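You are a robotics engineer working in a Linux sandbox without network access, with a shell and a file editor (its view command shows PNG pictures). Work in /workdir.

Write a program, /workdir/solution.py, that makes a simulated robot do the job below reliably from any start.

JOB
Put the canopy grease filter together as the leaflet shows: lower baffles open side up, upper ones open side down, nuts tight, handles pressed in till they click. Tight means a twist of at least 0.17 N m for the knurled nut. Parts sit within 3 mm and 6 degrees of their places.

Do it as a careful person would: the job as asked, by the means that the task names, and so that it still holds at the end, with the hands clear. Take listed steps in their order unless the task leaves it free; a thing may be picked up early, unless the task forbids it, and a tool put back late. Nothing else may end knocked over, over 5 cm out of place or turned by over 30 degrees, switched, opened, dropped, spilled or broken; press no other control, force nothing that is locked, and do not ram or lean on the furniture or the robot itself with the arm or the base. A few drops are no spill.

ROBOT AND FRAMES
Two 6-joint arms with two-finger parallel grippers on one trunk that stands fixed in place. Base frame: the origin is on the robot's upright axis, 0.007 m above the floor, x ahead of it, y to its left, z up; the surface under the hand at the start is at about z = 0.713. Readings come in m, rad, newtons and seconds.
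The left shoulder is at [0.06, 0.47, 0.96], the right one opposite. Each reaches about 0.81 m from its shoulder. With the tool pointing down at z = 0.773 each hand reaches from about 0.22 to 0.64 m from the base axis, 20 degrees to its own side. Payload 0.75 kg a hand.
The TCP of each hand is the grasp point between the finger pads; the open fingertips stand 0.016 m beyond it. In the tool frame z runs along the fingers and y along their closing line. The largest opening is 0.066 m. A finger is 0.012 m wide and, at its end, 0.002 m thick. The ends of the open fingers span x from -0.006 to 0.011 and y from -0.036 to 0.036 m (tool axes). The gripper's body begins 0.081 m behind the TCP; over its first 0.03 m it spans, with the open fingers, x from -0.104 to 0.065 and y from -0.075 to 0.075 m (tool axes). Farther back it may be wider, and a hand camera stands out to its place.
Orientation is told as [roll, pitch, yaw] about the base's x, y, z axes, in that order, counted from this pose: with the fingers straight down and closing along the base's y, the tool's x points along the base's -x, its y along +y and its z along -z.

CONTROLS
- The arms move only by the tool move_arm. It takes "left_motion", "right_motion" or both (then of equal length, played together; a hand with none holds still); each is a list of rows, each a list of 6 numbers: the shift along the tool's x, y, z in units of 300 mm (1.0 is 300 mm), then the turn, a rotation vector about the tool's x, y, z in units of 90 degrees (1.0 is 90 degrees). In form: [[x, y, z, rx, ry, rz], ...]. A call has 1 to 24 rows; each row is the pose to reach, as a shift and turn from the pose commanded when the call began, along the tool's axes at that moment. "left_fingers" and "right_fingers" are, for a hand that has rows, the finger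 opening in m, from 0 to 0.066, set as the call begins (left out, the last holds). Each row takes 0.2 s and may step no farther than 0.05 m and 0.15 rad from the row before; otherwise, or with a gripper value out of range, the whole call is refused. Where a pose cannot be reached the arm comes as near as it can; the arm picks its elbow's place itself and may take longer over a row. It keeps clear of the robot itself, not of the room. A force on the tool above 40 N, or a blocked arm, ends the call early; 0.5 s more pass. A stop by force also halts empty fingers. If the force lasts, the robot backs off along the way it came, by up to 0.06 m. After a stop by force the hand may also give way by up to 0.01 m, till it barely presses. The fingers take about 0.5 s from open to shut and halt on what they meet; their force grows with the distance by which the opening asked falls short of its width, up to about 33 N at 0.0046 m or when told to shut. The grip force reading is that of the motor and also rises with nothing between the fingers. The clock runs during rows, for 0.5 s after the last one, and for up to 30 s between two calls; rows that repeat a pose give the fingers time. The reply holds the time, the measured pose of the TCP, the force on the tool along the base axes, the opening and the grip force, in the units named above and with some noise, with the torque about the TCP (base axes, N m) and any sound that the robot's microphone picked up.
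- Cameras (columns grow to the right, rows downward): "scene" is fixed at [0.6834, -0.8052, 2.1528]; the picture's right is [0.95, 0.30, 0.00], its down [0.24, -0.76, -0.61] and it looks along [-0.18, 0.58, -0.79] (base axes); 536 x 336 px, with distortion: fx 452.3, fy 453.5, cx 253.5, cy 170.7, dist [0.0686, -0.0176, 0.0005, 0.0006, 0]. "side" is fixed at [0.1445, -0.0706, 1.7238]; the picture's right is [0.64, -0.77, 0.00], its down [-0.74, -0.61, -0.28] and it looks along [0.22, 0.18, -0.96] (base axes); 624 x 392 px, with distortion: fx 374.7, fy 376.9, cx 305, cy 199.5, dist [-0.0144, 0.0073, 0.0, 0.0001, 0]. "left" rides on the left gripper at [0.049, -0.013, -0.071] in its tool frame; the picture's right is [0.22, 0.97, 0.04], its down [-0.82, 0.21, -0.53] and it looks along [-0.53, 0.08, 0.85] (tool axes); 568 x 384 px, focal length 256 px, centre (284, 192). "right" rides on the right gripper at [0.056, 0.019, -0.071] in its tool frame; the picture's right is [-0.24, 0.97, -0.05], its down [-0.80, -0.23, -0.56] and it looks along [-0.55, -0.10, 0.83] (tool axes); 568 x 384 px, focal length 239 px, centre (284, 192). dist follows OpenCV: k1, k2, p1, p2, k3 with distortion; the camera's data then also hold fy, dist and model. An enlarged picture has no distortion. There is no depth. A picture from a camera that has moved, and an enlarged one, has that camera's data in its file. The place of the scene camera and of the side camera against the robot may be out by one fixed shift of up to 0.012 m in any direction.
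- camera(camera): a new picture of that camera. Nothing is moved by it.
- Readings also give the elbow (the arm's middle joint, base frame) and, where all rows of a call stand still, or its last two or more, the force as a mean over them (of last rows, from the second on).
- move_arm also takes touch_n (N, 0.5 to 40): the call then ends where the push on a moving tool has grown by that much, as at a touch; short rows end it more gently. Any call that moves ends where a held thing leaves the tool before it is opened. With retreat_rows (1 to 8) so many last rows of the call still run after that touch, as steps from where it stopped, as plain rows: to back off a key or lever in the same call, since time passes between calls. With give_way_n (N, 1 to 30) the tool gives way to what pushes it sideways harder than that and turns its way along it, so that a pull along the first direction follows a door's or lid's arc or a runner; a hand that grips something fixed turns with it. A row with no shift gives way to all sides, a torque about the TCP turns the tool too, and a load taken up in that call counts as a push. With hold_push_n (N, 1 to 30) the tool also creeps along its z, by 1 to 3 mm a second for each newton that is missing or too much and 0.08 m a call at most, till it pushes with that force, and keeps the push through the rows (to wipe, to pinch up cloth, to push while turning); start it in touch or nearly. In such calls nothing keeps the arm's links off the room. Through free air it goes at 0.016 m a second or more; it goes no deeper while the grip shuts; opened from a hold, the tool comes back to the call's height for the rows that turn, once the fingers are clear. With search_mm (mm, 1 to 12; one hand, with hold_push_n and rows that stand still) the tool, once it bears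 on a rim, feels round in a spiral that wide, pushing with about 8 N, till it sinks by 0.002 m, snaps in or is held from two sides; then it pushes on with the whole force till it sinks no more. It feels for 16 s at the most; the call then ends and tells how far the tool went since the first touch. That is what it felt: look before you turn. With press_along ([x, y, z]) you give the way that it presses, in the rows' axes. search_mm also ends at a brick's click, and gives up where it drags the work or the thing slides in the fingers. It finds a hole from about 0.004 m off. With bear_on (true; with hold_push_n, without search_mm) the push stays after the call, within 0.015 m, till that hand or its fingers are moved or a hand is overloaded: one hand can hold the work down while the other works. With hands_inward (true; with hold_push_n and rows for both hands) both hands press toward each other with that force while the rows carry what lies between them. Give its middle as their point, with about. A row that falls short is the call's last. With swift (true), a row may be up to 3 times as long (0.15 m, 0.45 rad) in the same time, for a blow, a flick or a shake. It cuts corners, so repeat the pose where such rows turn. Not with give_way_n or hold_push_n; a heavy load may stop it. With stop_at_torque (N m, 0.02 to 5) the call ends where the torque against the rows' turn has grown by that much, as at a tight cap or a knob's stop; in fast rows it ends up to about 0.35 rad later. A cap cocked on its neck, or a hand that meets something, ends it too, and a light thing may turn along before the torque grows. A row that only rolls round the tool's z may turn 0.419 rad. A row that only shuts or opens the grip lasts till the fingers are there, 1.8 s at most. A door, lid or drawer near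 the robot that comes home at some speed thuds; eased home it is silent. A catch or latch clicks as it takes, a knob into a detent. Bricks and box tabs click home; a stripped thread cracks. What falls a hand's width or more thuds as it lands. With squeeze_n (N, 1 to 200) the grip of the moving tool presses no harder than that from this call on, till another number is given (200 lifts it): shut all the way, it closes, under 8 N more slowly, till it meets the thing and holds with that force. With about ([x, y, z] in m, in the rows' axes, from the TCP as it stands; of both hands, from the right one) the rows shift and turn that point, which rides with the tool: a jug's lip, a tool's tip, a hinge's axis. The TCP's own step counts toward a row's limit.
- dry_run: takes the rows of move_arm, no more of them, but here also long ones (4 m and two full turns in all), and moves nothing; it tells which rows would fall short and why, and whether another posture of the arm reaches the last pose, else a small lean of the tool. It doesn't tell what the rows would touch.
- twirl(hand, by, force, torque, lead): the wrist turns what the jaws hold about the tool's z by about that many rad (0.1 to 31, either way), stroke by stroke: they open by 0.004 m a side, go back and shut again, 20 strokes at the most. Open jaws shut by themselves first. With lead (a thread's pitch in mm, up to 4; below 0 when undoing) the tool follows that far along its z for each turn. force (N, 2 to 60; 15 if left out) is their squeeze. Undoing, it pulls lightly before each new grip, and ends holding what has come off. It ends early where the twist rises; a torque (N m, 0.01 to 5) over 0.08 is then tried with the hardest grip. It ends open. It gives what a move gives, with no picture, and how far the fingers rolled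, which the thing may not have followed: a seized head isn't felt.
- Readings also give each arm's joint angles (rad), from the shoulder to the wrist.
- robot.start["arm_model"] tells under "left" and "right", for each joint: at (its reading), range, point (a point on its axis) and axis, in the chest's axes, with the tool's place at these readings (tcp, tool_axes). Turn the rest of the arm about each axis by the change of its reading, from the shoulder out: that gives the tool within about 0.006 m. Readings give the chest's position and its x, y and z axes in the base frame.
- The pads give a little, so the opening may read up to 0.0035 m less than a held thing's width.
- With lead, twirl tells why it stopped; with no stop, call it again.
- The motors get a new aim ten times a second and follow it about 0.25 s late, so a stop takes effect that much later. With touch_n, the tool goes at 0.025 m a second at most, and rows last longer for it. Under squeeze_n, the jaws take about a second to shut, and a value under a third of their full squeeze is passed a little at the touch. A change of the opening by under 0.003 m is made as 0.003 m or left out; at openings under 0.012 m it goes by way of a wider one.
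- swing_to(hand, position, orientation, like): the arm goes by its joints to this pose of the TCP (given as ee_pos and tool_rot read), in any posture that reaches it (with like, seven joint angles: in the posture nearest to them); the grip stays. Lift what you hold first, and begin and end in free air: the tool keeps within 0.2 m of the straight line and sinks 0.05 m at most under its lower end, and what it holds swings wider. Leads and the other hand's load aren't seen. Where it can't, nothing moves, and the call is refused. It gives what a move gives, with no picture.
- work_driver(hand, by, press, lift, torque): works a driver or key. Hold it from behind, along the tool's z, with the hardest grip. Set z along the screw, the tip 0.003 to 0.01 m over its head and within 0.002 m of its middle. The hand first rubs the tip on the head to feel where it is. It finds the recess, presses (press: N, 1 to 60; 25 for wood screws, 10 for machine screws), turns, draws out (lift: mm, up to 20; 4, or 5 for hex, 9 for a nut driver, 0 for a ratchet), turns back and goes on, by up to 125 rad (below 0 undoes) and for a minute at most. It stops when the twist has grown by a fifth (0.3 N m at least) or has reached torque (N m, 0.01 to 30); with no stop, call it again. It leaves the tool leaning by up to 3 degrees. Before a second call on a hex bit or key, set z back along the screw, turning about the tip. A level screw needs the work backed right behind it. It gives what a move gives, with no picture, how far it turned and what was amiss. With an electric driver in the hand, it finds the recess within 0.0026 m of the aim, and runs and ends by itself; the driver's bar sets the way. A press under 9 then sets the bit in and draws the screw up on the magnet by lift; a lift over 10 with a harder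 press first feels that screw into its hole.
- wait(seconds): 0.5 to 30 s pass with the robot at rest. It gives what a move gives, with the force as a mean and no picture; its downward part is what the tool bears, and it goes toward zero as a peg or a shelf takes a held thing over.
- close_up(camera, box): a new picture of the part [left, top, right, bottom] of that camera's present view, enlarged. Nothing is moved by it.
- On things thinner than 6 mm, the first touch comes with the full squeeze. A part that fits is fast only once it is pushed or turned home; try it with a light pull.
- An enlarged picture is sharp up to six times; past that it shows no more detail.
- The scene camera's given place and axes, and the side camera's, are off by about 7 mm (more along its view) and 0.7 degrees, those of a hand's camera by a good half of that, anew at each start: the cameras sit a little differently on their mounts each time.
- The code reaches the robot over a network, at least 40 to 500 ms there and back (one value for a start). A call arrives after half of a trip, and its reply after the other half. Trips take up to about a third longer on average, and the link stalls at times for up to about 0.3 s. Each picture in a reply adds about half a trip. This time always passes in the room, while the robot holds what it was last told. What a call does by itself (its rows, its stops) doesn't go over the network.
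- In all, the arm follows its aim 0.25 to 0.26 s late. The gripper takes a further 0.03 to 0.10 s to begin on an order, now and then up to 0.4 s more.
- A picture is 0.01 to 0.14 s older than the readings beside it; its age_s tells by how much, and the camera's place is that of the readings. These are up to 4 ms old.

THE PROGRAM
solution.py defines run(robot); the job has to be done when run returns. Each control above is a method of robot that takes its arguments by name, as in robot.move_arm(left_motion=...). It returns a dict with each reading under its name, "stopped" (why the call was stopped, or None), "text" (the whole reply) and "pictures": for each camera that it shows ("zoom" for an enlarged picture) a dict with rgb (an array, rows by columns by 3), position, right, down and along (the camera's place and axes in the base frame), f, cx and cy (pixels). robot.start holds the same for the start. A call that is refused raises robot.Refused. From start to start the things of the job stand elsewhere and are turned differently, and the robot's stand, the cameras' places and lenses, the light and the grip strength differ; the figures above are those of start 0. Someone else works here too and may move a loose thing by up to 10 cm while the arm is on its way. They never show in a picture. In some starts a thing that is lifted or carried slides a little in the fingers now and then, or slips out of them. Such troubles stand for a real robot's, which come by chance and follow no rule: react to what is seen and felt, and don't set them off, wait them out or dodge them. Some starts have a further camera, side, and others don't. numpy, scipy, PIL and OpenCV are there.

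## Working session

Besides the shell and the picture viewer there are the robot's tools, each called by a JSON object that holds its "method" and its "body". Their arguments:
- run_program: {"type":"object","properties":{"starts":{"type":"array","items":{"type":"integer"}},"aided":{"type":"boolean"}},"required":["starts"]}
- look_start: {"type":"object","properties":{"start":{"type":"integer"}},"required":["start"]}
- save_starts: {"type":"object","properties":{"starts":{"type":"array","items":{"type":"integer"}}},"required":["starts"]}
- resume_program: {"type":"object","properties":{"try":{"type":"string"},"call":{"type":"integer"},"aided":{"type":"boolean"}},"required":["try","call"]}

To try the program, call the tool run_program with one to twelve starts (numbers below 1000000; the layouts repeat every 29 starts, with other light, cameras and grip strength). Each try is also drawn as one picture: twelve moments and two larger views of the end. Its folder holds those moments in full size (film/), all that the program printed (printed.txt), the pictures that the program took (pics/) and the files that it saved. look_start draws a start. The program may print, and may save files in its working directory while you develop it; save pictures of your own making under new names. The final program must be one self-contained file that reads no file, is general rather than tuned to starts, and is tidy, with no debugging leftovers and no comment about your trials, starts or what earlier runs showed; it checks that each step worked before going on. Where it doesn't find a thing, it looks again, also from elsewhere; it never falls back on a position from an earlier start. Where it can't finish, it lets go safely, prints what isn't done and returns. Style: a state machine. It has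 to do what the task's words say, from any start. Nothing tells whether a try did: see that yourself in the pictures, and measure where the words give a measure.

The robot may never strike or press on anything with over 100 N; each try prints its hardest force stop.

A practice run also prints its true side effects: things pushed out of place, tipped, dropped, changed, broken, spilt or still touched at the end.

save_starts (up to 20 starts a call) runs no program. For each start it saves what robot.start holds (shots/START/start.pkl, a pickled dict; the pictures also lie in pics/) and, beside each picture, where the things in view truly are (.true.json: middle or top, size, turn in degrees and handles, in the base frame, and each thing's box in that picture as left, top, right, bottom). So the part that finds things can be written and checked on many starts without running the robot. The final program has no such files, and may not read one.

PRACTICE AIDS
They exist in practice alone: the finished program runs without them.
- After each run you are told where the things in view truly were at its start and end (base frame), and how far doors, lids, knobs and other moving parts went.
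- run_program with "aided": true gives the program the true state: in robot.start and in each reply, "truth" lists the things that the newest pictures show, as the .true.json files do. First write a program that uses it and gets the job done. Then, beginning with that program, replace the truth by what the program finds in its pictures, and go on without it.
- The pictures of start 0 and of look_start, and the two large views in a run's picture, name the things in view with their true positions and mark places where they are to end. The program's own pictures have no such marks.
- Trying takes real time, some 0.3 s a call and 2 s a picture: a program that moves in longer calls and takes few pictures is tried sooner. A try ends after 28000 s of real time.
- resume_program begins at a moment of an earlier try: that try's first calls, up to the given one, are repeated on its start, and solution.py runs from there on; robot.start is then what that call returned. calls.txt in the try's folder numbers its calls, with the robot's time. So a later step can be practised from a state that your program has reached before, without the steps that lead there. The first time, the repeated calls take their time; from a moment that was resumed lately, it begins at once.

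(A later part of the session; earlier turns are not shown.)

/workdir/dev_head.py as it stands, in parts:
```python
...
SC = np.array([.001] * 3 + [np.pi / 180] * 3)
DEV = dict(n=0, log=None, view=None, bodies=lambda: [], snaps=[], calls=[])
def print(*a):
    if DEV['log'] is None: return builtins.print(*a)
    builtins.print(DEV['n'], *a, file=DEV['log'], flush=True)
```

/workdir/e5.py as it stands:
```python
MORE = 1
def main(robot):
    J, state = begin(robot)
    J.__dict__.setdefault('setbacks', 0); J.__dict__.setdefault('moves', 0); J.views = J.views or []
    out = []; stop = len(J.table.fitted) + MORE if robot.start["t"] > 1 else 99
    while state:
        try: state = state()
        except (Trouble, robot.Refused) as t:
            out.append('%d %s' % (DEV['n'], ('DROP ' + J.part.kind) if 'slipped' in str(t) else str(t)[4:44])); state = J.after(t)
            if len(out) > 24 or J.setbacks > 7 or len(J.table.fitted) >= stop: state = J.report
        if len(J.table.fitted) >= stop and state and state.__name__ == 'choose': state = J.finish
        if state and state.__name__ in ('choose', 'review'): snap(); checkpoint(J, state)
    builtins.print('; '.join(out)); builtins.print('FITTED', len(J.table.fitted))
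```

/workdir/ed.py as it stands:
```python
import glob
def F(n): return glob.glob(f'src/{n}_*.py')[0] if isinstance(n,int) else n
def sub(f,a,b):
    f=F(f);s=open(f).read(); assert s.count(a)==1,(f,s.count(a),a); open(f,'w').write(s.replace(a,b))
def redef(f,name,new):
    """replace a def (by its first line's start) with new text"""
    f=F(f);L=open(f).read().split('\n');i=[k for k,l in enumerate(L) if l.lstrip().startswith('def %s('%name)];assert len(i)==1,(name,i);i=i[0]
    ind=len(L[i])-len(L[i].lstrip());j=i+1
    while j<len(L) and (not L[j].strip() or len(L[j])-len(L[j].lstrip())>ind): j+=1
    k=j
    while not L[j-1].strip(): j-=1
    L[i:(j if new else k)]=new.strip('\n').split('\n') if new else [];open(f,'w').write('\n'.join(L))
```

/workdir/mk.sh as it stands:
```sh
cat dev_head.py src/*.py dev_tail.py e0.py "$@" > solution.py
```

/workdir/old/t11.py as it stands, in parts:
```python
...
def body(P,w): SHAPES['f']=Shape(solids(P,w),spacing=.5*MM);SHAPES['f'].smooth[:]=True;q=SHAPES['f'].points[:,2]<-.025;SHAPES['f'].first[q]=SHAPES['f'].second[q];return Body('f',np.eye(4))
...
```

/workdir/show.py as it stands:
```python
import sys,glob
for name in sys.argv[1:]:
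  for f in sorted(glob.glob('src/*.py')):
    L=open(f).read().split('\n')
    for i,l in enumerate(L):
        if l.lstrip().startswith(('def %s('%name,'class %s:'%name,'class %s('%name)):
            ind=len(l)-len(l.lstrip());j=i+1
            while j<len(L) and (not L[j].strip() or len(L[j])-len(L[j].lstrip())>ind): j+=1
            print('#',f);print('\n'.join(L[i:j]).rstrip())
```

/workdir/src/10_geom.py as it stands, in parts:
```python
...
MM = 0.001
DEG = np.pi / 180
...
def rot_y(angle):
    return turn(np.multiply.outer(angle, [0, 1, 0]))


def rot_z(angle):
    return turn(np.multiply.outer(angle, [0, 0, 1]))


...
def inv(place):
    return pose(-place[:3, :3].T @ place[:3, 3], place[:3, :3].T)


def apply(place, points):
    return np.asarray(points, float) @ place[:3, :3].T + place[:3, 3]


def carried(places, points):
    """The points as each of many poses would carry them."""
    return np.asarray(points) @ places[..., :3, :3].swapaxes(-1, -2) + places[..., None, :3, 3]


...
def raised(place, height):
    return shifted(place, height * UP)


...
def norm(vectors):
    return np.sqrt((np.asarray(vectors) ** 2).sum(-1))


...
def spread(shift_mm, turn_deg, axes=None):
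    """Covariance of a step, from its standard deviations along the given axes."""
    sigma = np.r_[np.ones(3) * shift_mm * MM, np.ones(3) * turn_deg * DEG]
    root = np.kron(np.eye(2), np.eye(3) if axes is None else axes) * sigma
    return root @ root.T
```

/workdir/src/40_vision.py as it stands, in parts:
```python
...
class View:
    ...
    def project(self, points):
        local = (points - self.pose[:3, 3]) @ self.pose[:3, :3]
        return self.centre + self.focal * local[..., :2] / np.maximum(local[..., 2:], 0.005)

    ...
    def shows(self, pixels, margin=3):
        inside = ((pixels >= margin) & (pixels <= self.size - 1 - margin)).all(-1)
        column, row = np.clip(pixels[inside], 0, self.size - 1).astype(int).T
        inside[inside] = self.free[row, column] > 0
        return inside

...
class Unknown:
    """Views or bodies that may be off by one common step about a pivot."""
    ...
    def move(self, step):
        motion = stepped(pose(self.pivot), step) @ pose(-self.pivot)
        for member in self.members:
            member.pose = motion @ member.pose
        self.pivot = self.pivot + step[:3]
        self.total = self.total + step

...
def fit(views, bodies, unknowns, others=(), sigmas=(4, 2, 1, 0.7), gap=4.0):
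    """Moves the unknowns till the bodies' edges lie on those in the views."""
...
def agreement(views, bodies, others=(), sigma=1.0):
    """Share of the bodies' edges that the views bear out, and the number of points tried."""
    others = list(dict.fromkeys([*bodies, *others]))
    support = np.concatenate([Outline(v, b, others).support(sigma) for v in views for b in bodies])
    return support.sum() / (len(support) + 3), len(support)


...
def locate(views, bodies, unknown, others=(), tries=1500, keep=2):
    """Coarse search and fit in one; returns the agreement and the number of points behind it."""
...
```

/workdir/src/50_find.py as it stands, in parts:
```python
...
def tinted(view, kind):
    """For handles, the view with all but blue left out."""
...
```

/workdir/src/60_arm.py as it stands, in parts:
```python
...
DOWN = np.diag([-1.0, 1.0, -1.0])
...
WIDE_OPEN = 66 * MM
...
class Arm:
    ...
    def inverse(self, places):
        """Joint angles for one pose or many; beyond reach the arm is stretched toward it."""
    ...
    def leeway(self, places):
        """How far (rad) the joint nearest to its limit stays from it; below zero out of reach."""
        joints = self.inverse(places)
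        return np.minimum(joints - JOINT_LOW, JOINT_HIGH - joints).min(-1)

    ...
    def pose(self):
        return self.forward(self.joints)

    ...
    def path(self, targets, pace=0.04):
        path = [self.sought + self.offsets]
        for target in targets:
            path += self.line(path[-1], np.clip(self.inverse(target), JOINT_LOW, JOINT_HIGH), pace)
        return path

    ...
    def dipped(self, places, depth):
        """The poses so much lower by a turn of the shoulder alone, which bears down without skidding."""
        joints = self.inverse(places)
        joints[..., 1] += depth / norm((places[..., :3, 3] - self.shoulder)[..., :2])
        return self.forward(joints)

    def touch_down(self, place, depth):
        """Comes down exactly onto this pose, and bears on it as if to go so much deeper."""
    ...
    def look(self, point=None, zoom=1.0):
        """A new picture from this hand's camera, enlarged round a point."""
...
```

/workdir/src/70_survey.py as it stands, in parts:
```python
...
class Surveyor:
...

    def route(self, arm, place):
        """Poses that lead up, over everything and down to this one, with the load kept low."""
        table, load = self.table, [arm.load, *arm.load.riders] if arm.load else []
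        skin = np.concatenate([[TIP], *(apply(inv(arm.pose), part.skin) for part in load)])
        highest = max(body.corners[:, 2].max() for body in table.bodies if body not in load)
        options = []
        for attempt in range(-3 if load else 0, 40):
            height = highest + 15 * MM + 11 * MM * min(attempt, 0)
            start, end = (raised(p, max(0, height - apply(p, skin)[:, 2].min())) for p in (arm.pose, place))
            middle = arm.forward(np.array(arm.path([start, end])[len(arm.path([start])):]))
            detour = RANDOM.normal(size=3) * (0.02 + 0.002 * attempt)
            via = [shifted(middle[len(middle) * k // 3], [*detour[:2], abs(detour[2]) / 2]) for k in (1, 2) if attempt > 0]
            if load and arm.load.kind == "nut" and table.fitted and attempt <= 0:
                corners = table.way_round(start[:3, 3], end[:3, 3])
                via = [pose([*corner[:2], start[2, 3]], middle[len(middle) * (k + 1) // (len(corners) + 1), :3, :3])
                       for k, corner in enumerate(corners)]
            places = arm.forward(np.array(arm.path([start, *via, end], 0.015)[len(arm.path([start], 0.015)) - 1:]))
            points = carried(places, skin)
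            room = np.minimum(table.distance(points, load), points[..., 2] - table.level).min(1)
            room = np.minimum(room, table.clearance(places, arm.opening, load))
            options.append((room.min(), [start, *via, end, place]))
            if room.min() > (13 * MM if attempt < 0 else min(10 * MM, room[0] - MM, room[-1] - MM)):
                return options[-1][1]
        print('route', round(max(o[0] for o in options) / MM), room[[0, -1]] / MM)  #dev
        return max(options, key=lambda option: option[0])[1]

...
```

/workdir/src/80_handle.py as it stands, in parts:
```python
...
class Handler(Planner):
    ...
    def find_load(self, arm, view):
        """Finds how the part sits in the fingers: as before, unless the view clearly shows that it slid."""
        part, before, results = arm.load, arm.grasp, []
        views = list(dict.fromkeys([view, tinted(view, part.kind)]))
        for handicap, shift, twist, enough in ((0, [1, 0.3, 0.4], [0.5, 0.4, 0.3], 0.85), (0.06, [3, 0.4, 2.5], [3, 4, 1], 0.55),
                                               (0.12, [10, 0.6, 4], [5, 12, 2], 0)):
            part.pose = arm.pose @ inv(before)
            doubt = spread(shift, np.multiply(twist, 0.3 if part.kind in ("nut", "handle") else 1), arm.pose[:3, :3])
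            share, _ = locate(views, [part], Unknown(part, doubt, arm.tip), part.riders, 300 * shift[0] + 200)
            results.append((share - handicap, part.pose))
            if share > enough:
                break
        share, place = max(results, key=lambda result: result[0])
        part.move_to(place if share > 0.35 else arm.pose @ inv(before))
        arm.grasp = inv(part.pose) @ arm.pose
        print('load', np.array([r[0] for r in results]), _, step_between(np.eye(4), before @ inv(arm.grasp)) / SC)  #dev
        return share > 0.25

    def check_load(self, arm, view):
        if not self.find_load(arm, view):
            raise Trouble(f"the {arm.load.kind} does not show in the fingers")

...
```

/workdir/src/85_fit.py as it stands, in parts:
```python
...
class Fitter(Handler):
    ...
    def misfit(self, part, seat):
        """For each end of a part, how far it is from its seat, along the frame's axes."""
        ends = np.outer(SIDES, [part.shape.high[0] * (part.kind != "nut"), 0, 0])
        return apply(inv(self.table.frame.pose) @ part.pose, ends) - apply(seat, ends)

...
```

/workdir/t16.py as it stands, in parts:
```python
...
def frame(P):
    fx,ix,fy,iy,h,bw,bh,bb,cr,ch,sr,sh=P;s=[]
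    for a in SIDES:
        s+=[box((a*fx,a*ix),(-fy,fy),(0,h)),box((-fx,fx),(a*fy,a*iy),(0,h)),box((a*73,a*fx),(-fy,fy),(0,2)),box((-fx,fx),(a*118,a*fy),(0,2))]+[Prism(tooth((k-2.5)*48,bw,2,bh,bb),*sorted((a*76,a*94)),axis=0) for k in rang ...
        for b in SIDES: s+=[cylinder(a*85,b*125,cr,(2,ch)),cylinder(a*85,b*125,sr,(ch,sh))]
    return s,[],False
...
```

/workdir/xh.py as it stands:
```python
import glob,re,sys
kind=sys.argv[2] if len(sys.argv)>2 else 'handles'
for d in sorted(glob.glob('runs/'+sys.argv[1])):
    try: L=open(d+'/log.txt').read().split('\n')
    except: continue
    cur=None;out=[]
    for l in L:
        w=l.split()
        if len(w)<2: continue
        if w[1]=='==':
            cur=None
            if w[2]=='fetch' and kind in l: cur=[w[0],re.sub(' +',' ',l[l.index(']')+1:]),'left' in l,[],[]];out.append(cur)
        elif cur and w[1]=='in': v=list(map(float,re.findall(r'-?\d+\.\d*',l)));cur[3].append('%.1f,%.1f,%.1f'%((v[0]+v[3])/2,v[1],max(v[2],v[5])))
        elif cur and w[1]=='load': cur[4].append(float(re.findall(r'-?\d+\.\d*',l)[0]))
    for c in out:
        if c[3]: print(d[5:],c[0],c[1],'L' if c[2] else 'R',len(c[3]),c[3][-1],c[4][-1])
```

```bash
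cd /workdir && cat > /tmp/p.py <<'EOF'
import sys; sys.path.insert(0,'.')
from ed import *
sub(70,'''    def route(self, arm, place):''','''    def watch(self, arm, points):
        """A picture of these points from afar, taken by a hand that stays where it is parked."""
        middle = points.mean(0)
        facing = rot_z(np.angle((middle - arm.pose[:3, 3]) @ [1, 1j, 0]))
        lean, roll = np.array(list(itertools.product(np.arange(0, 1, 0.1), np.arange(-0.6, 0.7, 0.2)))).T
        places = np.r_[[arm.pose], pose(arm.pose[:3, 3], facing @ rot_y(-lean) @ rot_z(roll) @ DOWN)]
        pixels = arm.lens.project(apply(arm.told_mount, carried(np.linalg.inv(places @ arm.mount), points)))
        worth = 10 * arm.lens.shows(pixels, 20).mean(1) - np.abs(arm.inverse(places) - arm.joints).max(1)
        best = np.where(arm.leeway(places) > 0.05, worth, -np.inf).argmax()
        if best:
            arm.move(places[best], rest=1)
        return arm.look(middle, np.clip((arm.lens.size / np.ptp(pixels[best], axis=0)).min(), 1, 6))

    def route(self, arm, place):''')
sub(80,'''        views = list(dict.fromkeys([view, tinted(view, part.kind)]))
''','''        views = [view]
''')
EOF
python /tmp/p.py
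cat > e10.py <<'EOF'
def side_look(self, arm, seat, guide):
    table, part = self.table, arm.load
    other = self.right if arm is self.left else self.left
    DEV['tag'] = 'own'
    own = arm.look()
    self.check_load(arm, own)
    print('  own ', self.misfit(part, seat).ravel() / MM, 'roll', part.pose[2, 1] / DEG)
    pts = apply(table.frame.pose @ seat, np.array(list(itertools.product((-70, 0, 70), (-40, 0, 40), (-20, 45)))) * MM)
    DEV['tag'] = 'side'
    view = self.watch(other, pts)
    u = Unknown(view, spread(6, 0.5), part.middle)
    r = locate([view], table.assembly, u, [part], 1500)
    u2 = Unknown(view, spread(0.5, 0.1), part.middle)
    fit([view], [guide], [u2], table.bodies, (2, 1, 0.7))
    print('  view', r, u.total / SC, u2.total / SC, 'px/mm', view.focal / norm(view.pose[:3, 3] - part.middle) / 1000)
    u = Unknown(part, spread(1.5, [4, 2, 1.5], part.pose[:3, :3]), arm.tip)
    r = locate([own, view], [part], u, table.assembly, 1000)
    arm.grasp = inv(part.pose) @ arm.pose
    pins = apply(inv(table.frame.pose @ seat) @ part.pose, np.array([[-35, 0, -6.6], [35, 0, -6.6]]) * MM)
    print('  both', r, agreement([view], [part], table.assembly), u.total / SC, 'pins', pins.ravel() / MM, 'roll', part.pose[2, 1] / DEG)
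    return pins
def find_holes(self, arm, seat, step):
    table = self.table
    strips = [body for body in table.fitted if body.kind == "strip"]
    guide = min(strips, key=lambda body: norm((table.fitted[body] - seat)[:3, 3]))
    for k in range(3):
        if k: arm.move(arm.dipped(touch, -7 * MM), pace=0.006, rest=1)
        side_look(self, arm, seat, guide)
        touch = self.table.frame.pose @ raised(seat, step.entry - MM) @ arm.grasp
        arm.touch_down(touch, 4 * MM)
        print('down')
        pins = side_look(self, arm, seat, guide)
        if pins[:, 2].max() < -1.2 * MM: return True
    return False
Fitter.find_holes = find_holes
EOF
sh mk.sh e5.py e10.py; cat resume.txt; ls runs/040_start8/ck runs/028_start4/ck runs/028_start15/ck runs/027_start7/ck | tr '\n' ' '
```

```text
/workdir/runs/040_start8/ck/1048.pkl
/workdir/runs/040_start8/ck/947.pkl
runs/027_start7/ck: 1152.pkl 1168.pkl 1200.pkl 1211.pkl 1222.pkl 1295.pkl 1305.pkl 1332.pkl 989.pkl 997.pkl  runs/028_start15/ck: 1012.pkl 103.pkl 1030.pkl 1065.pkl 1098.pkl 128.pkl 146.pkl 165.pkl 183.pkl 204.pkl 220.pkl 241.pkl 273.pkl 287.pkl 312.pkl 331.pkl 344.pkl 354.pkl 374.pkl 392.pkl 413.pkl 435.pkl 459.pkl 481.pkl 492.pkl 585.pkl 601.pkl 611.pkl 62.pkl 633.pkl 649.pkl 664.pkl 682.pkl 698.pkl 713.pkl 804.pkl 84.pkl 893.pkl 909.pkl 927.pkl  runs/028_start4/ck: 1009.pkl 1102.pkl 1133.pkl 115.pkl 1151.pkl 1188.pkl 134.pkl 151.pkl 156.pkl 168.pkl 186.pkl 203.pkl 220.pkl 249.pkl 260.pkl 282.pkl 313.pkl 325.pkl 352.pkl 366.pkl 403.pkl 421.pkl 438.pkl 456.pkl 475.pkl 502.pkl 513.pkl 554.pkl 566.pkl 589.pkl 599.pkl 611.pkl 62.pkl 626.pkl 636.pkl 661.pkl 671.pkl 692.pkl 780.pkl 794.pkl 81.pkl 886.pkl 908.pkl 98.pkl 991.pkl  runs/040_start8/ck: 1020.pkl 1031.pkl 1048.pkl 1118.pkl 1130.pkl 921.pkl 931.pkl 947.pkl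 
```

```bash
cd /workdir && for a in 040_start8/ck/947 028_start8/ck/896 028_start8/ck/917 028_start4/ck/1102 028_start4/ck/1151 028_start15/ck/1030 028_start15/ck/1065; do ls /workdir/runs/$a.pkl; done > resume.txt; cat resume.txt
```

```text
/workdir/runs/040_start8/ck/947.pkl
/workdir/runs/028_start8/ck/896.pkl
/workdir/runs/028_start8/ck/917.pkl
/workdir/runs/028_start4/ck/1102.pkl
/workdir/runs/028_start4/ck/1151.pkl
/workdir/runs/028_start15/ck/1030.pkl
/workdir/runs/028_start15/ck/1065.pkl
```

{"method": "resume_program", "body": {"try": "040_start8", "call": 947}}

```text
start 8: the program ran to its end; ended at 1857 s after 213 calls; force stops 0; side effects: none; picture: runs/043_start8/film.png
truly, at the start (base frame, m): 
truly, at the end (base frame, m): filter frame middle [0.399, 0.214, 0.75], turned -94.0 degrees; baffle middle [0.397, 0.166, 0.735], turned -93.0 degrees; baffle middle [0.403, 0.262, 0.735], turned 86.0 degrees; baffle middle [0.405, 0.31, 0.735], turned 86.0 degrees; baffle middle [0.394, 0.118, 0.735], turned -93.0 degrees; baffle middle [0.4, 0.213, 0.735], turned -94.0 degrees; baffle middle [0.4, 0.238, 0.754], turned 87.0 degrees; baffle middle [0.395, 0.142, 0.754], turned 87.0 degrees; baffle middle [0.404, 0.287, 0.754], turned 87.0 degrees; baffle middle [0.397, 0.19, 0.754], turned 87.0 degrees; spacer comb middle [0.484, 0.209, 0.752], turned -94.0 degrees; clamp bar middle [0.483, 0.208, 0.765], turned -94.0 degrees; spacer comb middle [0.314, 0.219, 0.752], turned -94.0 degrees; clamp bar middle [0.315, 0.22, 0.765], turned -94.0 degrees; filter handle middle [0.315, 0.22, 0.78], turned 86.0 degrees; filter handle middle [0.58, 0.316, 0.742], turned 49.0 degrees
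135 handle does not go in
FITTED 18
calls 213 real 402 cpu 16
```

```bash
cd /workdir && grep -v "frame\|load" runs/043_start8/log.txt | head -60 | sed 's/  */ /g' | cut -c1-200; cat sv.py | head -30
```

```text
0 resume (np.float64(0.002081083483591085), '/workdir/runs/040_start8/ck/947.pkl')
0 == fetch handles 2.8 left [0.7 0.52] [ 0. 0. 18.46] [ 0. 0.14 -0.99]
2 confirm handle 0.68 [ 2.19 2.29 -1.56 0.76 -1.84 -0.08]
8 take left handle room 15.8 (0, array([1.41, 2.06])) (2, array([1.28, 2.47])) w 11.0 2.4 [-1.22 0.84 1.19 0.18 0.43 0.05]
15 own [-2.83 2.78 15.82 -3.07 2.79 14.96] roll -0.03752244424486259
17 view (np.float64(0.0), 0) [0. 0. 0. 0. 0. 0.] [0. 0. 0. 0. 0. 0.] px/mm 1.8088089604668325
17 both (np.float64(0.6700875692165877), 148) (np.float64(0.0), 0) [-0.42 0.11 1.1 -0.89 -5.33 -0.26] pins [-37.65 -0.33 10.12 32.35 -0.77 10.02] roll 5.339423902710566
21 down
22 own [ 1.63 -0.54 7.12 1.25 -0.53 8.11] roll 0.9944671903190047
23 view (np.float64(0.0), 0) [0. 0. 0. 0. 0. 0.] [0. 0. 0. 0. 0. 0.] px/mm 1.8075078880715034
23 both (np.float64(0.8069925775729523), 146) (np.float64(0.0), 0) [-0.05 0.07 0.08 -0.21 -0.69 0.08] pins [-34.37 1.95 0.6 35.62 1.69 1.62] roll 1.7013184038285498
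25 own [ 4.27 -1.88 16.11 4.34 -1.86 17.92] roll 2.6352868734500765
26 view (np.float64(0.0), 0) [0. 0. 0. 0. 0. 0.] [0. 0. 0. 0. 0. 0.] px/mm 1.8160482106055922
26 both (np.float64(0.8118090115128405), 146) (np.float64(0.0), 0) [ 0.14 0.1 0.58 0.46 -3.1 0.25] pins [-33.4 5.97 10.71 36.6 6.27 11.44] roll 5.690378677060073
30 down
31 own [ 2.92 -1.1 6.94 2.96 -1.1 7.26] roll 0.0656198634258526
32 view (np.float64(0.0), 0) [0. 0. 0. 0. 0. 0.] [0. 0. 0. 0. 0. 0.] px/mm 1.8077949190767435
32 both (np.float64(0.7873046919558215), 143) (np.float64(0.0), 0) [ 0.35 -0.08 0.02 -0.13 -3.23 -0.03] pins [-33.85 4.71 0.46 36.15 4.72 0.63] roll 3.297331668159173
34 own [ 6.75 -1.73 12.43 6.62 -1.73 12.88] roll 3.9610705935857458
35 view (np.float64(0.0), 0) [0. 0. 0. 0. 0. 0.] [0. 0. 0. 0. 0. 0.] px/mm 1.8118899012739318
35 both (np.float64(0.7945569651873808), 143) (np.float64(0.0), 0) [ 0.18 -0.06 0.06 0.03 -1.6 -0.01] pins [-33.24 8.09 6.09 36.76 7.96 6.3 ] roll 5.550824448442826
39 down
40 own [1.17 0.54 5.93 1.39 0.54 6.09] roll 0.21625664176862888
41 view (np.float64(0.0), 0) [0. 0. 0. 0. 0. 0.] [0. 0. 0. 0. 0. 0.] px/mm 1.8043320634160092
41 both (np.float64(0.7408519324723972), 143) (np.float64(0.0), 0) [ 0.1 -0.04 -0.26 -0.26 0.1 0.35] pins [-35.38 1.07 -1.09 34.61 1.69 -0.62] roll 0.12928710876708263
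47 own [-2.07 0.42 11.05 -2.11 0.42 10.49] roll -0.54559420705272
48 view (np.float64(0.0), 0) [0. 0. 0. 0. 0. 0.] [0. 0. 0. 0. 0. 0.] px/mm 1.810100240677993
48 both (np.float64(0.8150367101654903), 142) (np.float64(0.0), 0) [-0.08 0.03 -0.06 -0.09 0.88 0.03] pins [-35.43 -2.62 4.26 34.57 -2.62 3.96] roll -1.4150952553132414
52 down
53 own [ 1.93 -0.88 5.93 1.88 -0.88 6.34] roll 0.4197382570453081
54 view (np.float64(0.0), 0) [0. 0. 0. 0. 0. 0.] [0. 0. 0. 0. 0. 0.] px/mm 1.8073106875504146
54 both (np.float64(0.7423315888039833), 142) (np.float64(0.0), 0) [-0.34 0.06 0.49 0.44 1.69 -0.51] pins [-34.27 1.2 0.03 35.73 0.53 -0.01] roll -1.2961299306406628
56 own [ 3.06 -1.38 13.72 2.42 -1.38 14.07] roll -0.7099008656153961
57 view (np.float64(0.0), 0) [0. 0. 0. 0. 0. 0.] [0. 0. 0. 0. 0. 0.] px/mm 1.8138568507355208
57 both (np.float64(0.8215762398030964), 143) (np.float64(0.0), 0) [ 0.28 0.01 -0.21 -0.59 -1.86 0.14] pins [-33.42 3.95 6.68 36.58 3.56 7.52] roll 1.1866232295704005
61 down
62 own [ 1.84 -0.93 6.17 1.49 -0.93 6.41] roll 0.40014234670522014
63 view (np.float64(0.0), 0) [0. 0. 0. 0. 0. 0.] [0. 0. 0. 0. 0. 0.] px/mm 1.807689012161772
63 both (np.float64(0.7435807235193714), 143) (np.float64(0.0), 0) [ 0.1 -0.08 0.36 0.76 -0.73 -0.03] pins [-34.33 2.28 0.44 35.67 1.95 -0.34] roll 1.0776257407951866
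65 own [ 1.85 -1.03 12.37 1.53 -1.03 11.92] roll 1.266418354080338
66 view (np.float64(0.0), 0) [0. 0. 0. 0. 0. 0.] [0. 0. 0. 0. 0. 0.] px/mm 1.8126353755634694
66 both (np.float64(0.7735144630790013), 143) (np.float64(0.0), 0) [ 0.04 0.02 -0.15 -0.36 -0.11 0.07] pins [-33.88 2.03 5.37 36.12 1.85 5.41] roll 1.4016111687791302
70 down
71 own [ 1.54 -0.39 6.58 1.58 -0.39 6.94] roll 0.13860772983822572
72 view (np.float64(0.0), 0) [0. 0. 0. 0. 0. 0.] [0. 0. 0. 0. 0. 0.] px/mm 1.8069168729870952
72 both (np.float64(0.7607078152037677), 142) (np.float64(0.0), 0) [ 0.01 0.01 -0.13 -0.13 0.62 0.22] pins [-34.52 1.17 -0.22 35.48 1.49 0.28] roll -0.47493303077976806
78 own [-2.3 0.36 9.08 -1.96 0.36 8.76] roll -0.7629506636571026
79 view (np.float64(0.0), 0) [0. 0. 0. 0. 0. 0.] [0. 0. 0. 0. 0. 0.] px/mm 1.8085148346508757
79 both (np.float64(0.8346554313714439), 141) (np.float64(0.0), 0) [ 0.05 -0. -0.09 -0.13 -0.37 0.02] pins [-35.34 -2.15 2.3 34.66 -1.83 2.16] roll -0.3860778668140314
83 down
84 own [ 1.25 -0.26 6.11 1.05 -0.26 6.49] roll 0.015445321115699528
85 view (np.float64(0.0), 0) [0. 0. 0. 0. 0. 0.] [0. 0. 0. 0. 0. 0.] px/mm 1.8062373366991822
85 both (np.float64(0.7588597445092325), 142) (np.float64(0.0), 0) [-0.03 0.01 0.01 -0.01 0.39 0.01] pins [-34.69 1.04 -0.48 35.3 0.88 -0.11] roll -0.37496914567449835
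87 own [1.15 0.41 9.65 0.91 0.41 9.98] roll -0.2549934051574313
88 view (np.float64(0.0), 0) [0. 0. 0. 0. 0. 0.] [0. 0. 0. 0. 0. 0.] px/mm 1.8075610656061352
88 both (np.float64(0.7594097360013073), 142) (np.float64(0.0), 0) [ 0.08 -0.06 0.01 0.03 -0.39 0.08] pins [-35.36 1.32 3.13 34.64 1.21 3.33] roll 0.13361171892852333
92 down
93 own [ 1.26 -1.08 6.22 1.36 -1.08 6.53] roll -0.05824177398551513
94 view (np.float64(0.0), 0) [0. 0. 0. 0. 0. 0.] [0. 0. 0. 0. 0. 0.] px/mm 1.8079486370207491
94 both (np.float64(0.7550049837031828), 142) (np.float64(0.0), 0) [-0.04 0.03 -0.01 -0.06 0.47 -0.01] pins [-33.87 1.03 -0.43 36.13 1.11 -0.05] roll -0.5227410536944784
from xv import *
# sv.py cols scale run:n,n,.. run:a-b[:tag] ... [x]
ims=[]
for a in sys.argv[3:]:
  if a=='x': continue
  r,ns,*tag=a.split(':');r=r.replace('/','_start')
  for s in record(r)['snaps']:
    if any((int(n.split('-')[0])<=s['n']<=int(n.split('-')[-1])) for n in ns.split(',')) and (not tag or s['tag'] in tag[0].split(',')): ims.append(draw(loadview(r,s),[Body(*b) for b in s['bodies']] if 'x' not in sys.argv else [],f"{r[4:]} {s['n']} {s['tag']}"))
tile(ims[:24],'tmp/a.png',int(sys.argv[1]),float(sys.argv[2]))
```

```bash
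cd /workdir && python sv.py 2 1 043/8:22,23,40,41
```

```text
(no output)
```

View /workdir/tmp/a.png

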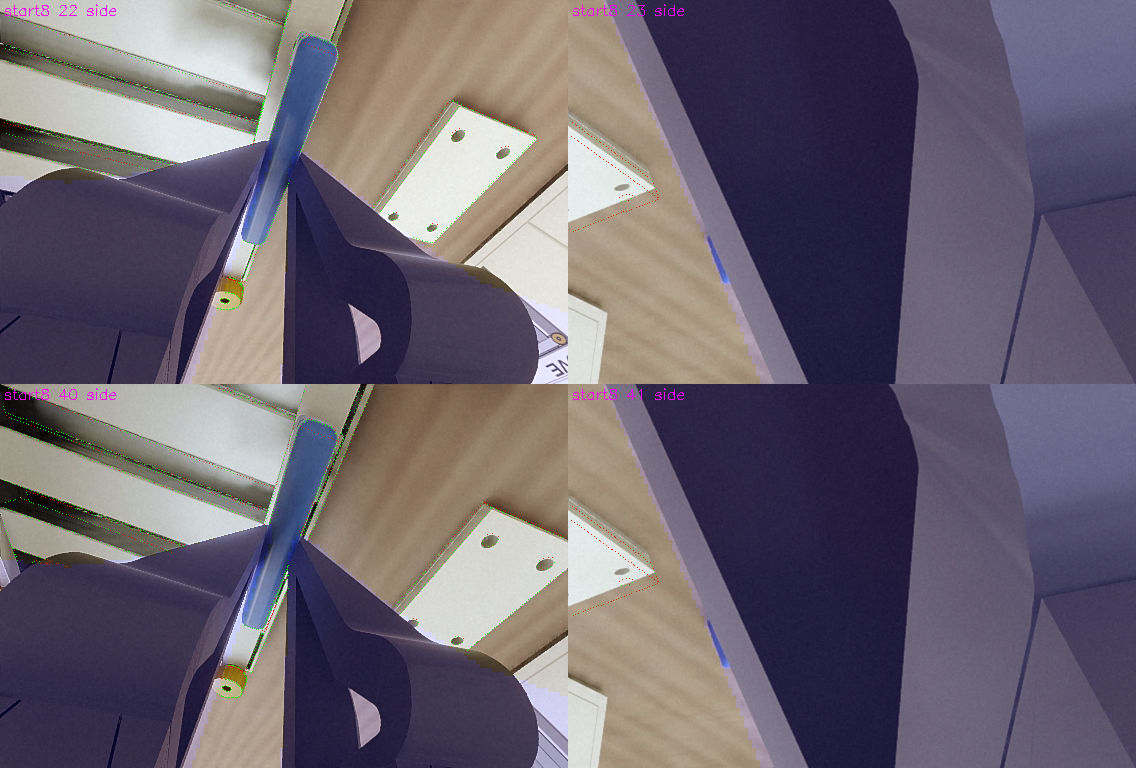

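```bash
cd /workdir && cat > /tmp/p.py <<'EOF'
import sys; sys.path.insert(0,'.')
from ed import *
sub(70,'''        if best:
            arm.move(places[best], rest=1)
''','''        if best or arm.opening < WIDE_OPEN - 2 * MM:
            arm.move(places[best], rest=2, fingers=WIDE_OPEN)
''')
sub('e10.py','''    return False
''','''    raise SystemExit
''')
sub('e10.py','raise SystemExit','raise ValueError')
EOF
python /tmp/p.py; sh mk.sh e5.py e10.py
```

```text
(no output)
```

{"method": "resume_program", "body": {"try": "040_start8", "call": 947}}

```text
start 8: the program ran to its end; ended at 1648 s after 49 calls; force stops 0; side effects: none; picture: runs/044_start8/film.png
truly, at the start (base frame, m): 
truly, at the end (base frame, m): filter frame middle [0.4, 0.214, 0.75], turned -93.0 degrees; baffle middle [0.398, 0.166, 0.735], turned -93.0 degrees; baffle middle [0.403, 0.262, 0.735], turned 86.0 degrees; baffle middle [0.406, 0.31, 0.735], turned 86.0 degrees; baffle middle [0.395, 0.117, 0.735], turned -93.0 degrees; baffle middle [0.4, 0.213, 0.735], turned -93.0 degrees; baffle middle [0.401, 0.238, 0.754], turned 87.0 degrees; baffle middle [0.396, 0.142, 0.754], turned 87.0 degrees; baffle middle [0.405, 0.286, 0.754], turned 87.0 degrees; baffle middle [0.398, 0.19, 0.754], turned 87.0 degrees; spacer comb middle [0.485, 0.209, 0.752], turned -93.0 degrees; clamp bar middle [0.484, 0.208, 0.765], turned -94.0 degrees; spacer comb middle [0.314, 0.219, 0.752], turned -94.0 degrees; clamp bar middle [0.315, 0.219, 0.765], turned -93.0 degrees; filter handle middle [0.484, 0.208, 0.78], turned -94.0 degrees; filter handle middle [0.58, 0.316, 0.742], turned 49.0 degrees

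FITTED 18
calls 49 real 101 cpu 3
```

```bash
cd /workdir && grep -v "frame\|load" runs/044_start8/log.txt | head -40 | sed 's/  */ /g;s/np.float64//g;s/\(\.[0-9][0-9]\)[0-9]*/\1/g' | cut -c1-200; python sv.py 2 1 044/8:17,23,32,41
```

```text
0 resume ((0.00), '/workdir/runs/040_start8/ck/947.pkl')
0 == fetch handles 2.8 left [0.7 0.52] [ 0. 0. 18.46] [ 0. 0.14 -0.99]
2 confirm handle 0.72 [ 2.2 2.34 -1.62 0.76 -2.04 -0.14]
9 take left handle room 15.8 (1, array([1.26, 2.01])) (2, array([0.44, 2.12])) w 11.0 0.6 [ 1.08 -0.31 2.97 -0.11 -0.6 -0.04]
16 own [ 1.58 1.39 16.57 1.62 1.4 15.97] roll 0.62
18 view ((0.68), 1447) [ 1.15 -1.47 5.98 0.15 -0.3 -0.14] [ 0.12 -0.01 -0.07 -0.07 0.01 0.11] px/mm 1.80
18 both ((0.61), 358) ((0.50), 219) [-1.5 0.62 2.92 -3.85 -9.65 -0.81] pins [-35.02 6.36 11.65 34.89 5.26 14.96] roll 10.47
22 down
23 own [ 1.22 -0.72 6.99 1.79 -0.72 7.27] roll 0.32
24 view ((0.67), 1437) [ 1.1 -1.73 6.26 0.15 -0.31 -0.16] [ 0.13 -0.02 -0.09 -0.08 0.02 0.12] px/mm 1.80
24 both ((0.74), 383) ((0.71), 232) [-0.11 -0.21 2.34 3.91 -0.88 0.78] pins [-36.02 1.01 5.3 33.81 2.48 0.72] roll 0.98
26 own [ 2.57 0.8 17.46 4.18 0.96 12.57] roll 1.35
27 view ((0.68), 1454) [ 1.29 -0.85 5.86 0.18 -0.3 -0.12] [ 0.14 -0.01 -0.05 -0.07 0.01 0.11] px/mm 1.80
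27 both ((0.74), 385) ((0.74), 234) [-0.07 0.07 0.19 -0.08 -0. 0.05] pins [-36.23 2.74 10.64 33.63 4.18 6.59] roll 1.35
31 down
32 own [ 3.27 -1.12 6.84 3.33 -1.12 7.19] roll 0.38
33 view ((0.67), 1443) [ 1.17 -1.07 6. 0.17 -0.3 -0.13] [ 0.13 -0.01 -0.05 -0.07 0.02 0.11] px/mm 1.80
33 both ((0.74), 378) ((0.72), 226) [-0.13 0.12 0.27 0.13 1.01 -0.22] pins [-33.99 2.83 0.58 36.01 2.62 0.81] roll -0.63
35 own [ 4.76 -1.6 12.66 4.43 -1.59 13.32] roll 0.01
36 view ((0.68), 1456) [ 1.21 -1.04 5.93 0.17 -0.29 -0.12] [ 0.15 -0.02 -0.07 -0.07 0.02 0.1 ] px/mm 1.80
36 both ((0.76), 379) ((0.75), 227) [ 0.04 0.18 0.27 -0.03 -0.64 0.14] pins [-33.55 5.01 6.39 36.45 4.89 6.93] roll 0.65
40 down
41 own [-0.24 -0.05 2.09 -0.37 -0.05 1.99] roll -0.26
42 view ((0.66), 1429) [ 1.15 -1.43 6.11 0.16 -0.3 -0.13] [ 0.16 -0.06 -0.13 -0.06 0.02 0.1 ] px/mm 1.79
42 both ((0.74), 347) ((0.72), 195) [ 0.03 -0.01 0.17 0.25 -0.24 0.11] pins [-35.08 -0.2 -4.18 34.92 -0.18 -4.59] roll -0.04
43 False tip [84.87 -4.59 66.22] F [-7.6, 3.8, 5.2] T [0.09, 0.04, 0.0] w 0.01 33.3 roll 1.08
44 False tip [85.78 -5.05 65.33] F [-2.3, 0.9, 7.6] T [0.14, 0.18, 0.0] w 0.01 32.4 roll 1.08
45 < move_arm snap
45 True tip [85.6 -4.85 64.33] F [-1.4, 1.8, 16.3] T [-0.06, 0.04, -0.02] w 0.01 33.1 roll 1.08
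49 Not done: 1 of the handles
```

View /workdir/tmp/a.png

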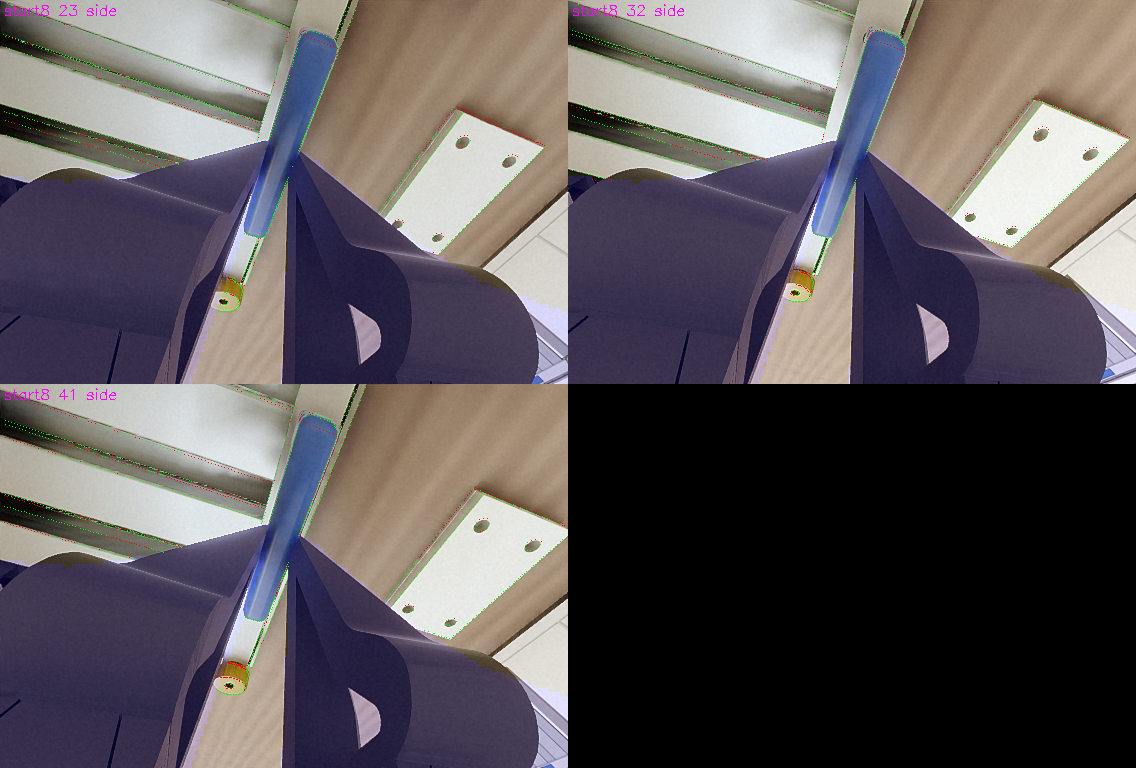

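```bash
cd /workdir && python sv.py 2 1 044/8:18,24,33,42
```

```text
(no output)
```

View /workdir/tmp/a.png

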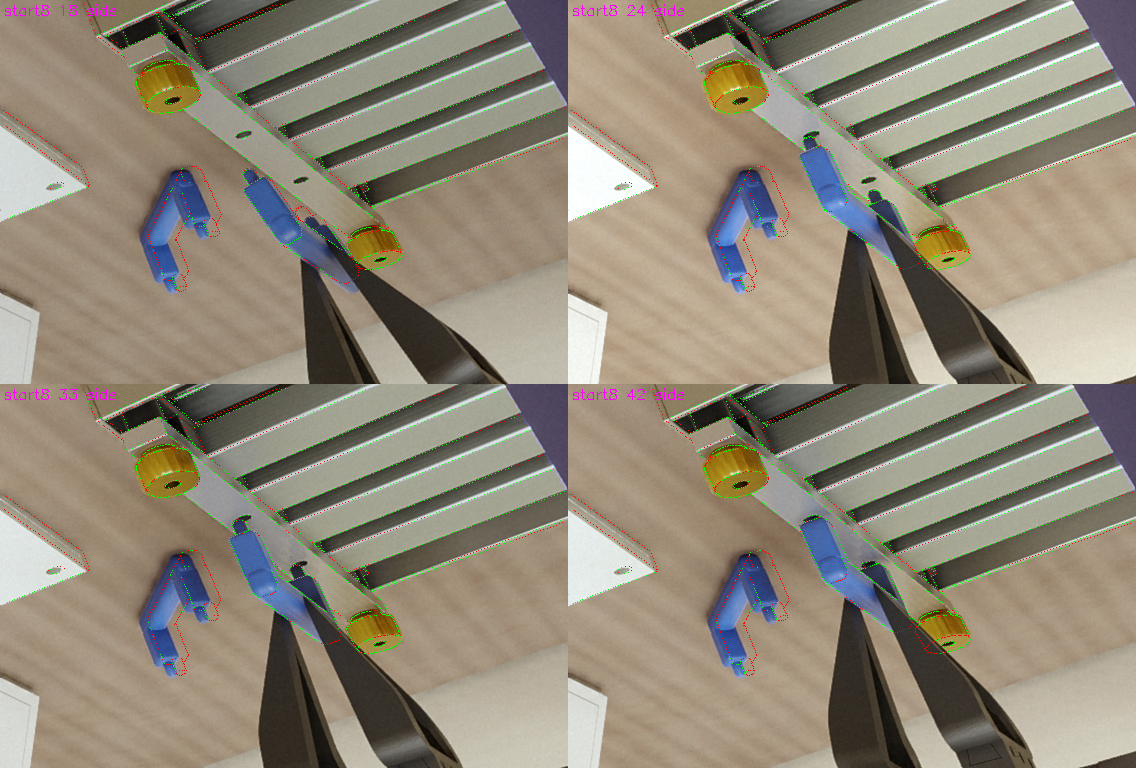

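```bash
cd /workdir && for k in combs strips; do python xh.py '0[2-3][4-9]*' $k | sed 's/\[[^]]*\]//;s/_start/\//' | awk '{printf "%s:%s n=%s %s %s | ", $1,$2,$(NF-2),$(NF-1),$NF} END {print ""}'; done; python show.py hides distance; sed -n 1,60p src/55_table.py
```

```text
024/1:241 n=3 -0.5,-0.3,6.0 0.78 | 024/1:283 n=2 0.3,-0.3,7.6 0.76 | 024/7:201 n=10 -1.0,-0.7,5.5 0.73 | 024/7:309 n=9 0.4,-0.3,8.0 0.69 | 028/0:224 n=1 -0.6,0.7,29.5 0.81 | 028/0:306 n=3 -0.4,-0.8,28.9 0.83 | 028/11:245 n=1 -1.0,1.0,28.9 0.8 | 028/11:269 n=1 -0.7,-1.2,30.8 0.73 | 028/13:246 n=1 -0.9,0.5,30.7 0.76 | 028/13:287 n=1 -0.9,0.5,30.2 0.75 | 028/15:241 n=3 0.4,0.0,31.4 0.73 | 028/15:287 n=1 -1.5,0.7,30.9 0.76 | 028/2:273 n=1 -1.1,1.1,29.5 0.75 | 028/2:312 n=1 -1.4,0.5,30.5 0.73 | 028/3:193 n=3 -0.2,-0.3,30.4 0.79 | 028/3:249 n=1 -0.4,0.9,29.2 0.75 | 028/4:220 n=2 -1.4,-4.2,24.1 0.7 | 028/4:260 n=1 -0.6,1.0,31.3 0.8 | 028/4:282 n=2 -0.6,-1.8,29.3 0.81 | 028/4:325 n=2 -0.9,0.6,29.9 0.8 | 028/4:366 n=4 -1.3,0.8,30.2 0.81 | 028/5:239 n=1 -1.1,0.2,30.1 0.75 | 028/5:278 n=1 -1.8,0.9,29.0 0.66 | 028/6:217 n=1 -0.8,-1.0,31.3 0.66 | 028/6:260 n=1 -1.2,1.0,30.1 0.71 | 028/6:302 n=1 0.1,-0.8,31.0 0.73 | 028/8:239 n=1 -0.8,-0.3,30.5 0.81 | 028/8:278 n=5 -0.8,0.5,30.0 0.82 | 028/9:293 n=2 -1.3,0.1,29.1 0.68 | 028/9:334 n=3 -2.4,-0.5,29.7 0.67 | 
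024/7:529 n=2 0.7,-0.7,3.3 0.83 | 024/7:555 n=7 -0.1,0.9,1.5 0.79 | 028/0:490 n=2 -1.0,1.2,11.4 0.77 | 028/0:514 n=1 -1.0,1.0,12.4 0.86 | 028/0:548 n=1 -0.9,0.8,12.3 0.94 | 028/0:582 n=1 -1.4,0.5,10.3 0.9 | 028/0:620 n=1 -0.9,1.3,10.4 0.94 | 028/0:663 n=1 -0.9,1.5,12.5 0.91 | 028/13:383 n=1 -0.6,0.2,13.2 0.91 | 028/13:404 n=1 -0.7,1.4,11.0 0.82 | 028/13:439 n=2 -1.7,1.4,13.2 0.84 | 028/13:474 n=1 -1.4,1.5,13.1 0.83 | 028/15:413 n=1 -1.1,0.6,10.7 0.82 | 028/15:435 n=1 -0.9,0.6,12.6 0.87 | 028/2:410 n=2 -1.4,1.5,13.1 0.84 | 028/3:352 n=1 -0.9,-0.2,11.8 0.7 | 028/3:375 n=1 -0.2,0.4,10.7 0.74 | 028/4:475 n=2 -2.1,0.4,11.5 0.71 | 028/4:513 n=5 -0.8,0.3,13.3 0.9 | 028/4:566 n=1 -1.0,-0.0,10.8 0.88 | 028/4:636 n=2 -1.8,0.8,12.9 0.91 | 028/4:671 n=1 -0.9,0.7,12.1 0.85 | 028/6:427 n=1 -0.9,-0.8,10.7 0.86 | 028/6:451 n=4 -0.6,0.2,12.5 0.84 | 028/8:389 n=1 0.6,-0.1,12.3 0.9 | 028/8:426 n=1 -0.8,-0.7,11.9 0.85 | 028/8:452 n=4 -1.5,0.2,13.4 0.88 | 034/4:25 n=1 -1.2,0.8,12.0 0.78 | 
# src/20_shape.py
    def hides(self, points, eye):
        """Which points are hidden from the eye; all in the shape's own axes."""
        hidden = np.zeros(len(points), bool)
        rays = unit(eye - points) + 1e-9
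        points = points + 0.4 * MM * rays
        a, b = (self.low - points) / rays, (self.high - points) / rays
        near = np.flatnonzero(np.maximum(np.minimum(a, b).max(1), 0) < np.maximum(a, b).min(1))
        if not len(near):
            return hidden
        points, rays = points[near], rays[near]
        enter, leave = np.float32(0), np.float32(9)
        for k, (start, ray) in enumerate(zip(points.T.astype(np.float32), rays.T.astype(np.float32))):
            a, b = (self.boxes[:, :, k].T[:, :, None] - start) / ray
            enter, leave = np.maximum(enter, np.minimum(a, b)), np.minimum(leave, np.maximum(a, b))
        for solid, struck in zip(self.solids, leave - enter > 0.1 * MM):
            index = np.flatnonzero(struck)
            if len(index) and not solid.square:
                rate = rays[index] @ solid.normals.T
                reach = (solid.offsets - points[index] @ solid.normals.T) / rate
                depth = np.where(rate > 0, reach, 9).min(1) - np.where(rate < 0, reach, 0).max(1)
                index = index[depth > 0.1 * MM]
            hidden[near[index]] = True
        return hidden
# src/20_shape.py
    def distance(self, points):
        """How far points lie from the bulk; below zero inside."""
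        def from_box(points, low, high):
            x, y, z = (np.maximum(low[k] - points[..., k], points[..., k] - high[k]) for k in range(3))
            outside = np.sqrt(np.maximum(x, 0) ** 2 + np.maximum(y, 0) ** 2 + np.maximum(z, 0) ** 2)
            return outside + np.minimum(np.maximum(np.maximum(x, y), z), 0)

        result = from_box(points, self.low, self.high)
        near = result < 25 * MM
        if len(self.bulk) > 1 and near.any():
            points = points[near]
            result[near] = np.min([from_box(points, *bounds) for bounds in self.bulk], 0)
        return result
# src/40_vision.py
    def distance(self, points):
        return self.shape.distance(apply(inv(self.pose), points))
# src/55_table.py
    def distance(self, points, ignore=(), room=True):
        """How far points stay from the room and all things in it, up to 25 mm."""
        result = np.minimum(self.room(points) + (not room), 25 * MM)
        x, y, z = np.moveaxis(points, -1, 0)
        for body in self.bodies:
            if body not in ignore:
                low, high = body.corners.min(0) - 25 * MM, body.corners.max(0) + 25 * MM
                near = (z < high[2]) & (y > low[1]) & (y < high[1]) & (x > low[0]) & (x < high[0])
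                if near.any():
                    result[near] = np.minimum(result[near], body.distance(points[near]))
        return result


WORK_LOW, WORK_HIGH, ROUGH_LEVEL = np.array([0.15, -0.47]), np.array([0.8, 0.72]), 0.72
KIT = {"comb": 2, "block": 1, "handle": 2, "strip": 2, "baffle": 9, "nut": 4}
LEAST_LIKENESS = {"comb": 0.5, "block": 0.5, "handle": 0.45, "strip": 0.58, "baffle": 0.6, "nut": 0.64}
STANCES = {"baffle": [np.eye(4), UPSIDE_DOWN],
           "handle": [pose([0, 0, 10 * MM]), pose([0, 0, 5.7 * MM], rot_x(np.pi / 2)),
                      pose([0, 0, 11.5 * MM], rot_x(np.pi / 2))]}


def fallen_stances(kind):
    """The ways in which a part may lie on other things."""
    length = 2 * SHAPES[kind].high[0] / MM
    rolls = (0, 30, -30, 60, -60, 90, -90, 150, -150, 180)[:6 if kind in ("strip", "block") else None]
    return [resting(kind, rot_y(np.arctan2(rise, length)) @ rot_x(roll * DEG), low * MM) for roll in rolls
            for low in range(0, 50, 7) for rise in (0, 7, 14, 22, 30, 40, 52, 66) if low + rise / 2 < 50]


class Table:
    """What lies where: the frame, the loose parts, and the fitted parts with their seats in the frame."""

    def __init__(self, frame):
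        self.frame, self.level, self.parts, self.fitted = frame, frame.pose[2, 3], [], {}
        self.wall = pose([0, 0.59, 0])
        self.leaflet = pose([0.58, 0.2, 0], rot_z(-np.pi / 2))
        self.area = None

    @property
    def assembly(self):
        return [self.frame, *self.fitted]

    @property
    def bodies(self):
        return self.assembly + self.parts

    def of_kind(self, kind):
        return [part for part in self.parts if part.kind == kind]

    def missing(self, kind):
        return KIT[kind] - sum(body.kind == kind for body in self.bodies)

    def set_frame(self, place):
        self.frame.pose = pose([*place[:2, 3], self.level], rot_z(heading(place)))
        for part, seat in self.fitted.items():
            part.pose = self.frame.pose @ seat

    def beside_frame(self, points):
        """How far points lie beside the frame, seen from above; below zero over it."""
        return (np.abs(apply(inv(self.frame.pose), points)) - self.frame.shape.high)[..., :2].max(-1)

    def way_round(self, start, end):
        """The corners by which to go round the frame instead of over it."""
        corners = apply(self.frame.pose, np.array([(-1, -1, 0), (1, -1, 0), (1, 1, 0), (-1, 1, 0)]) * (self.frame.shape.high + 0.025))
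        ways = [list(way) for count in range(4) for way in itertools.permutations(corners, count)]

        def cost(way):
            points = np.linspace([start, *way], [*way, end], 30)
            risk = 1 + 8 * (self.beside_frame(points) < 0.012).mean(0)
            return (risk * norm((points[-1] - points[0])[:, :2])).sum()
```

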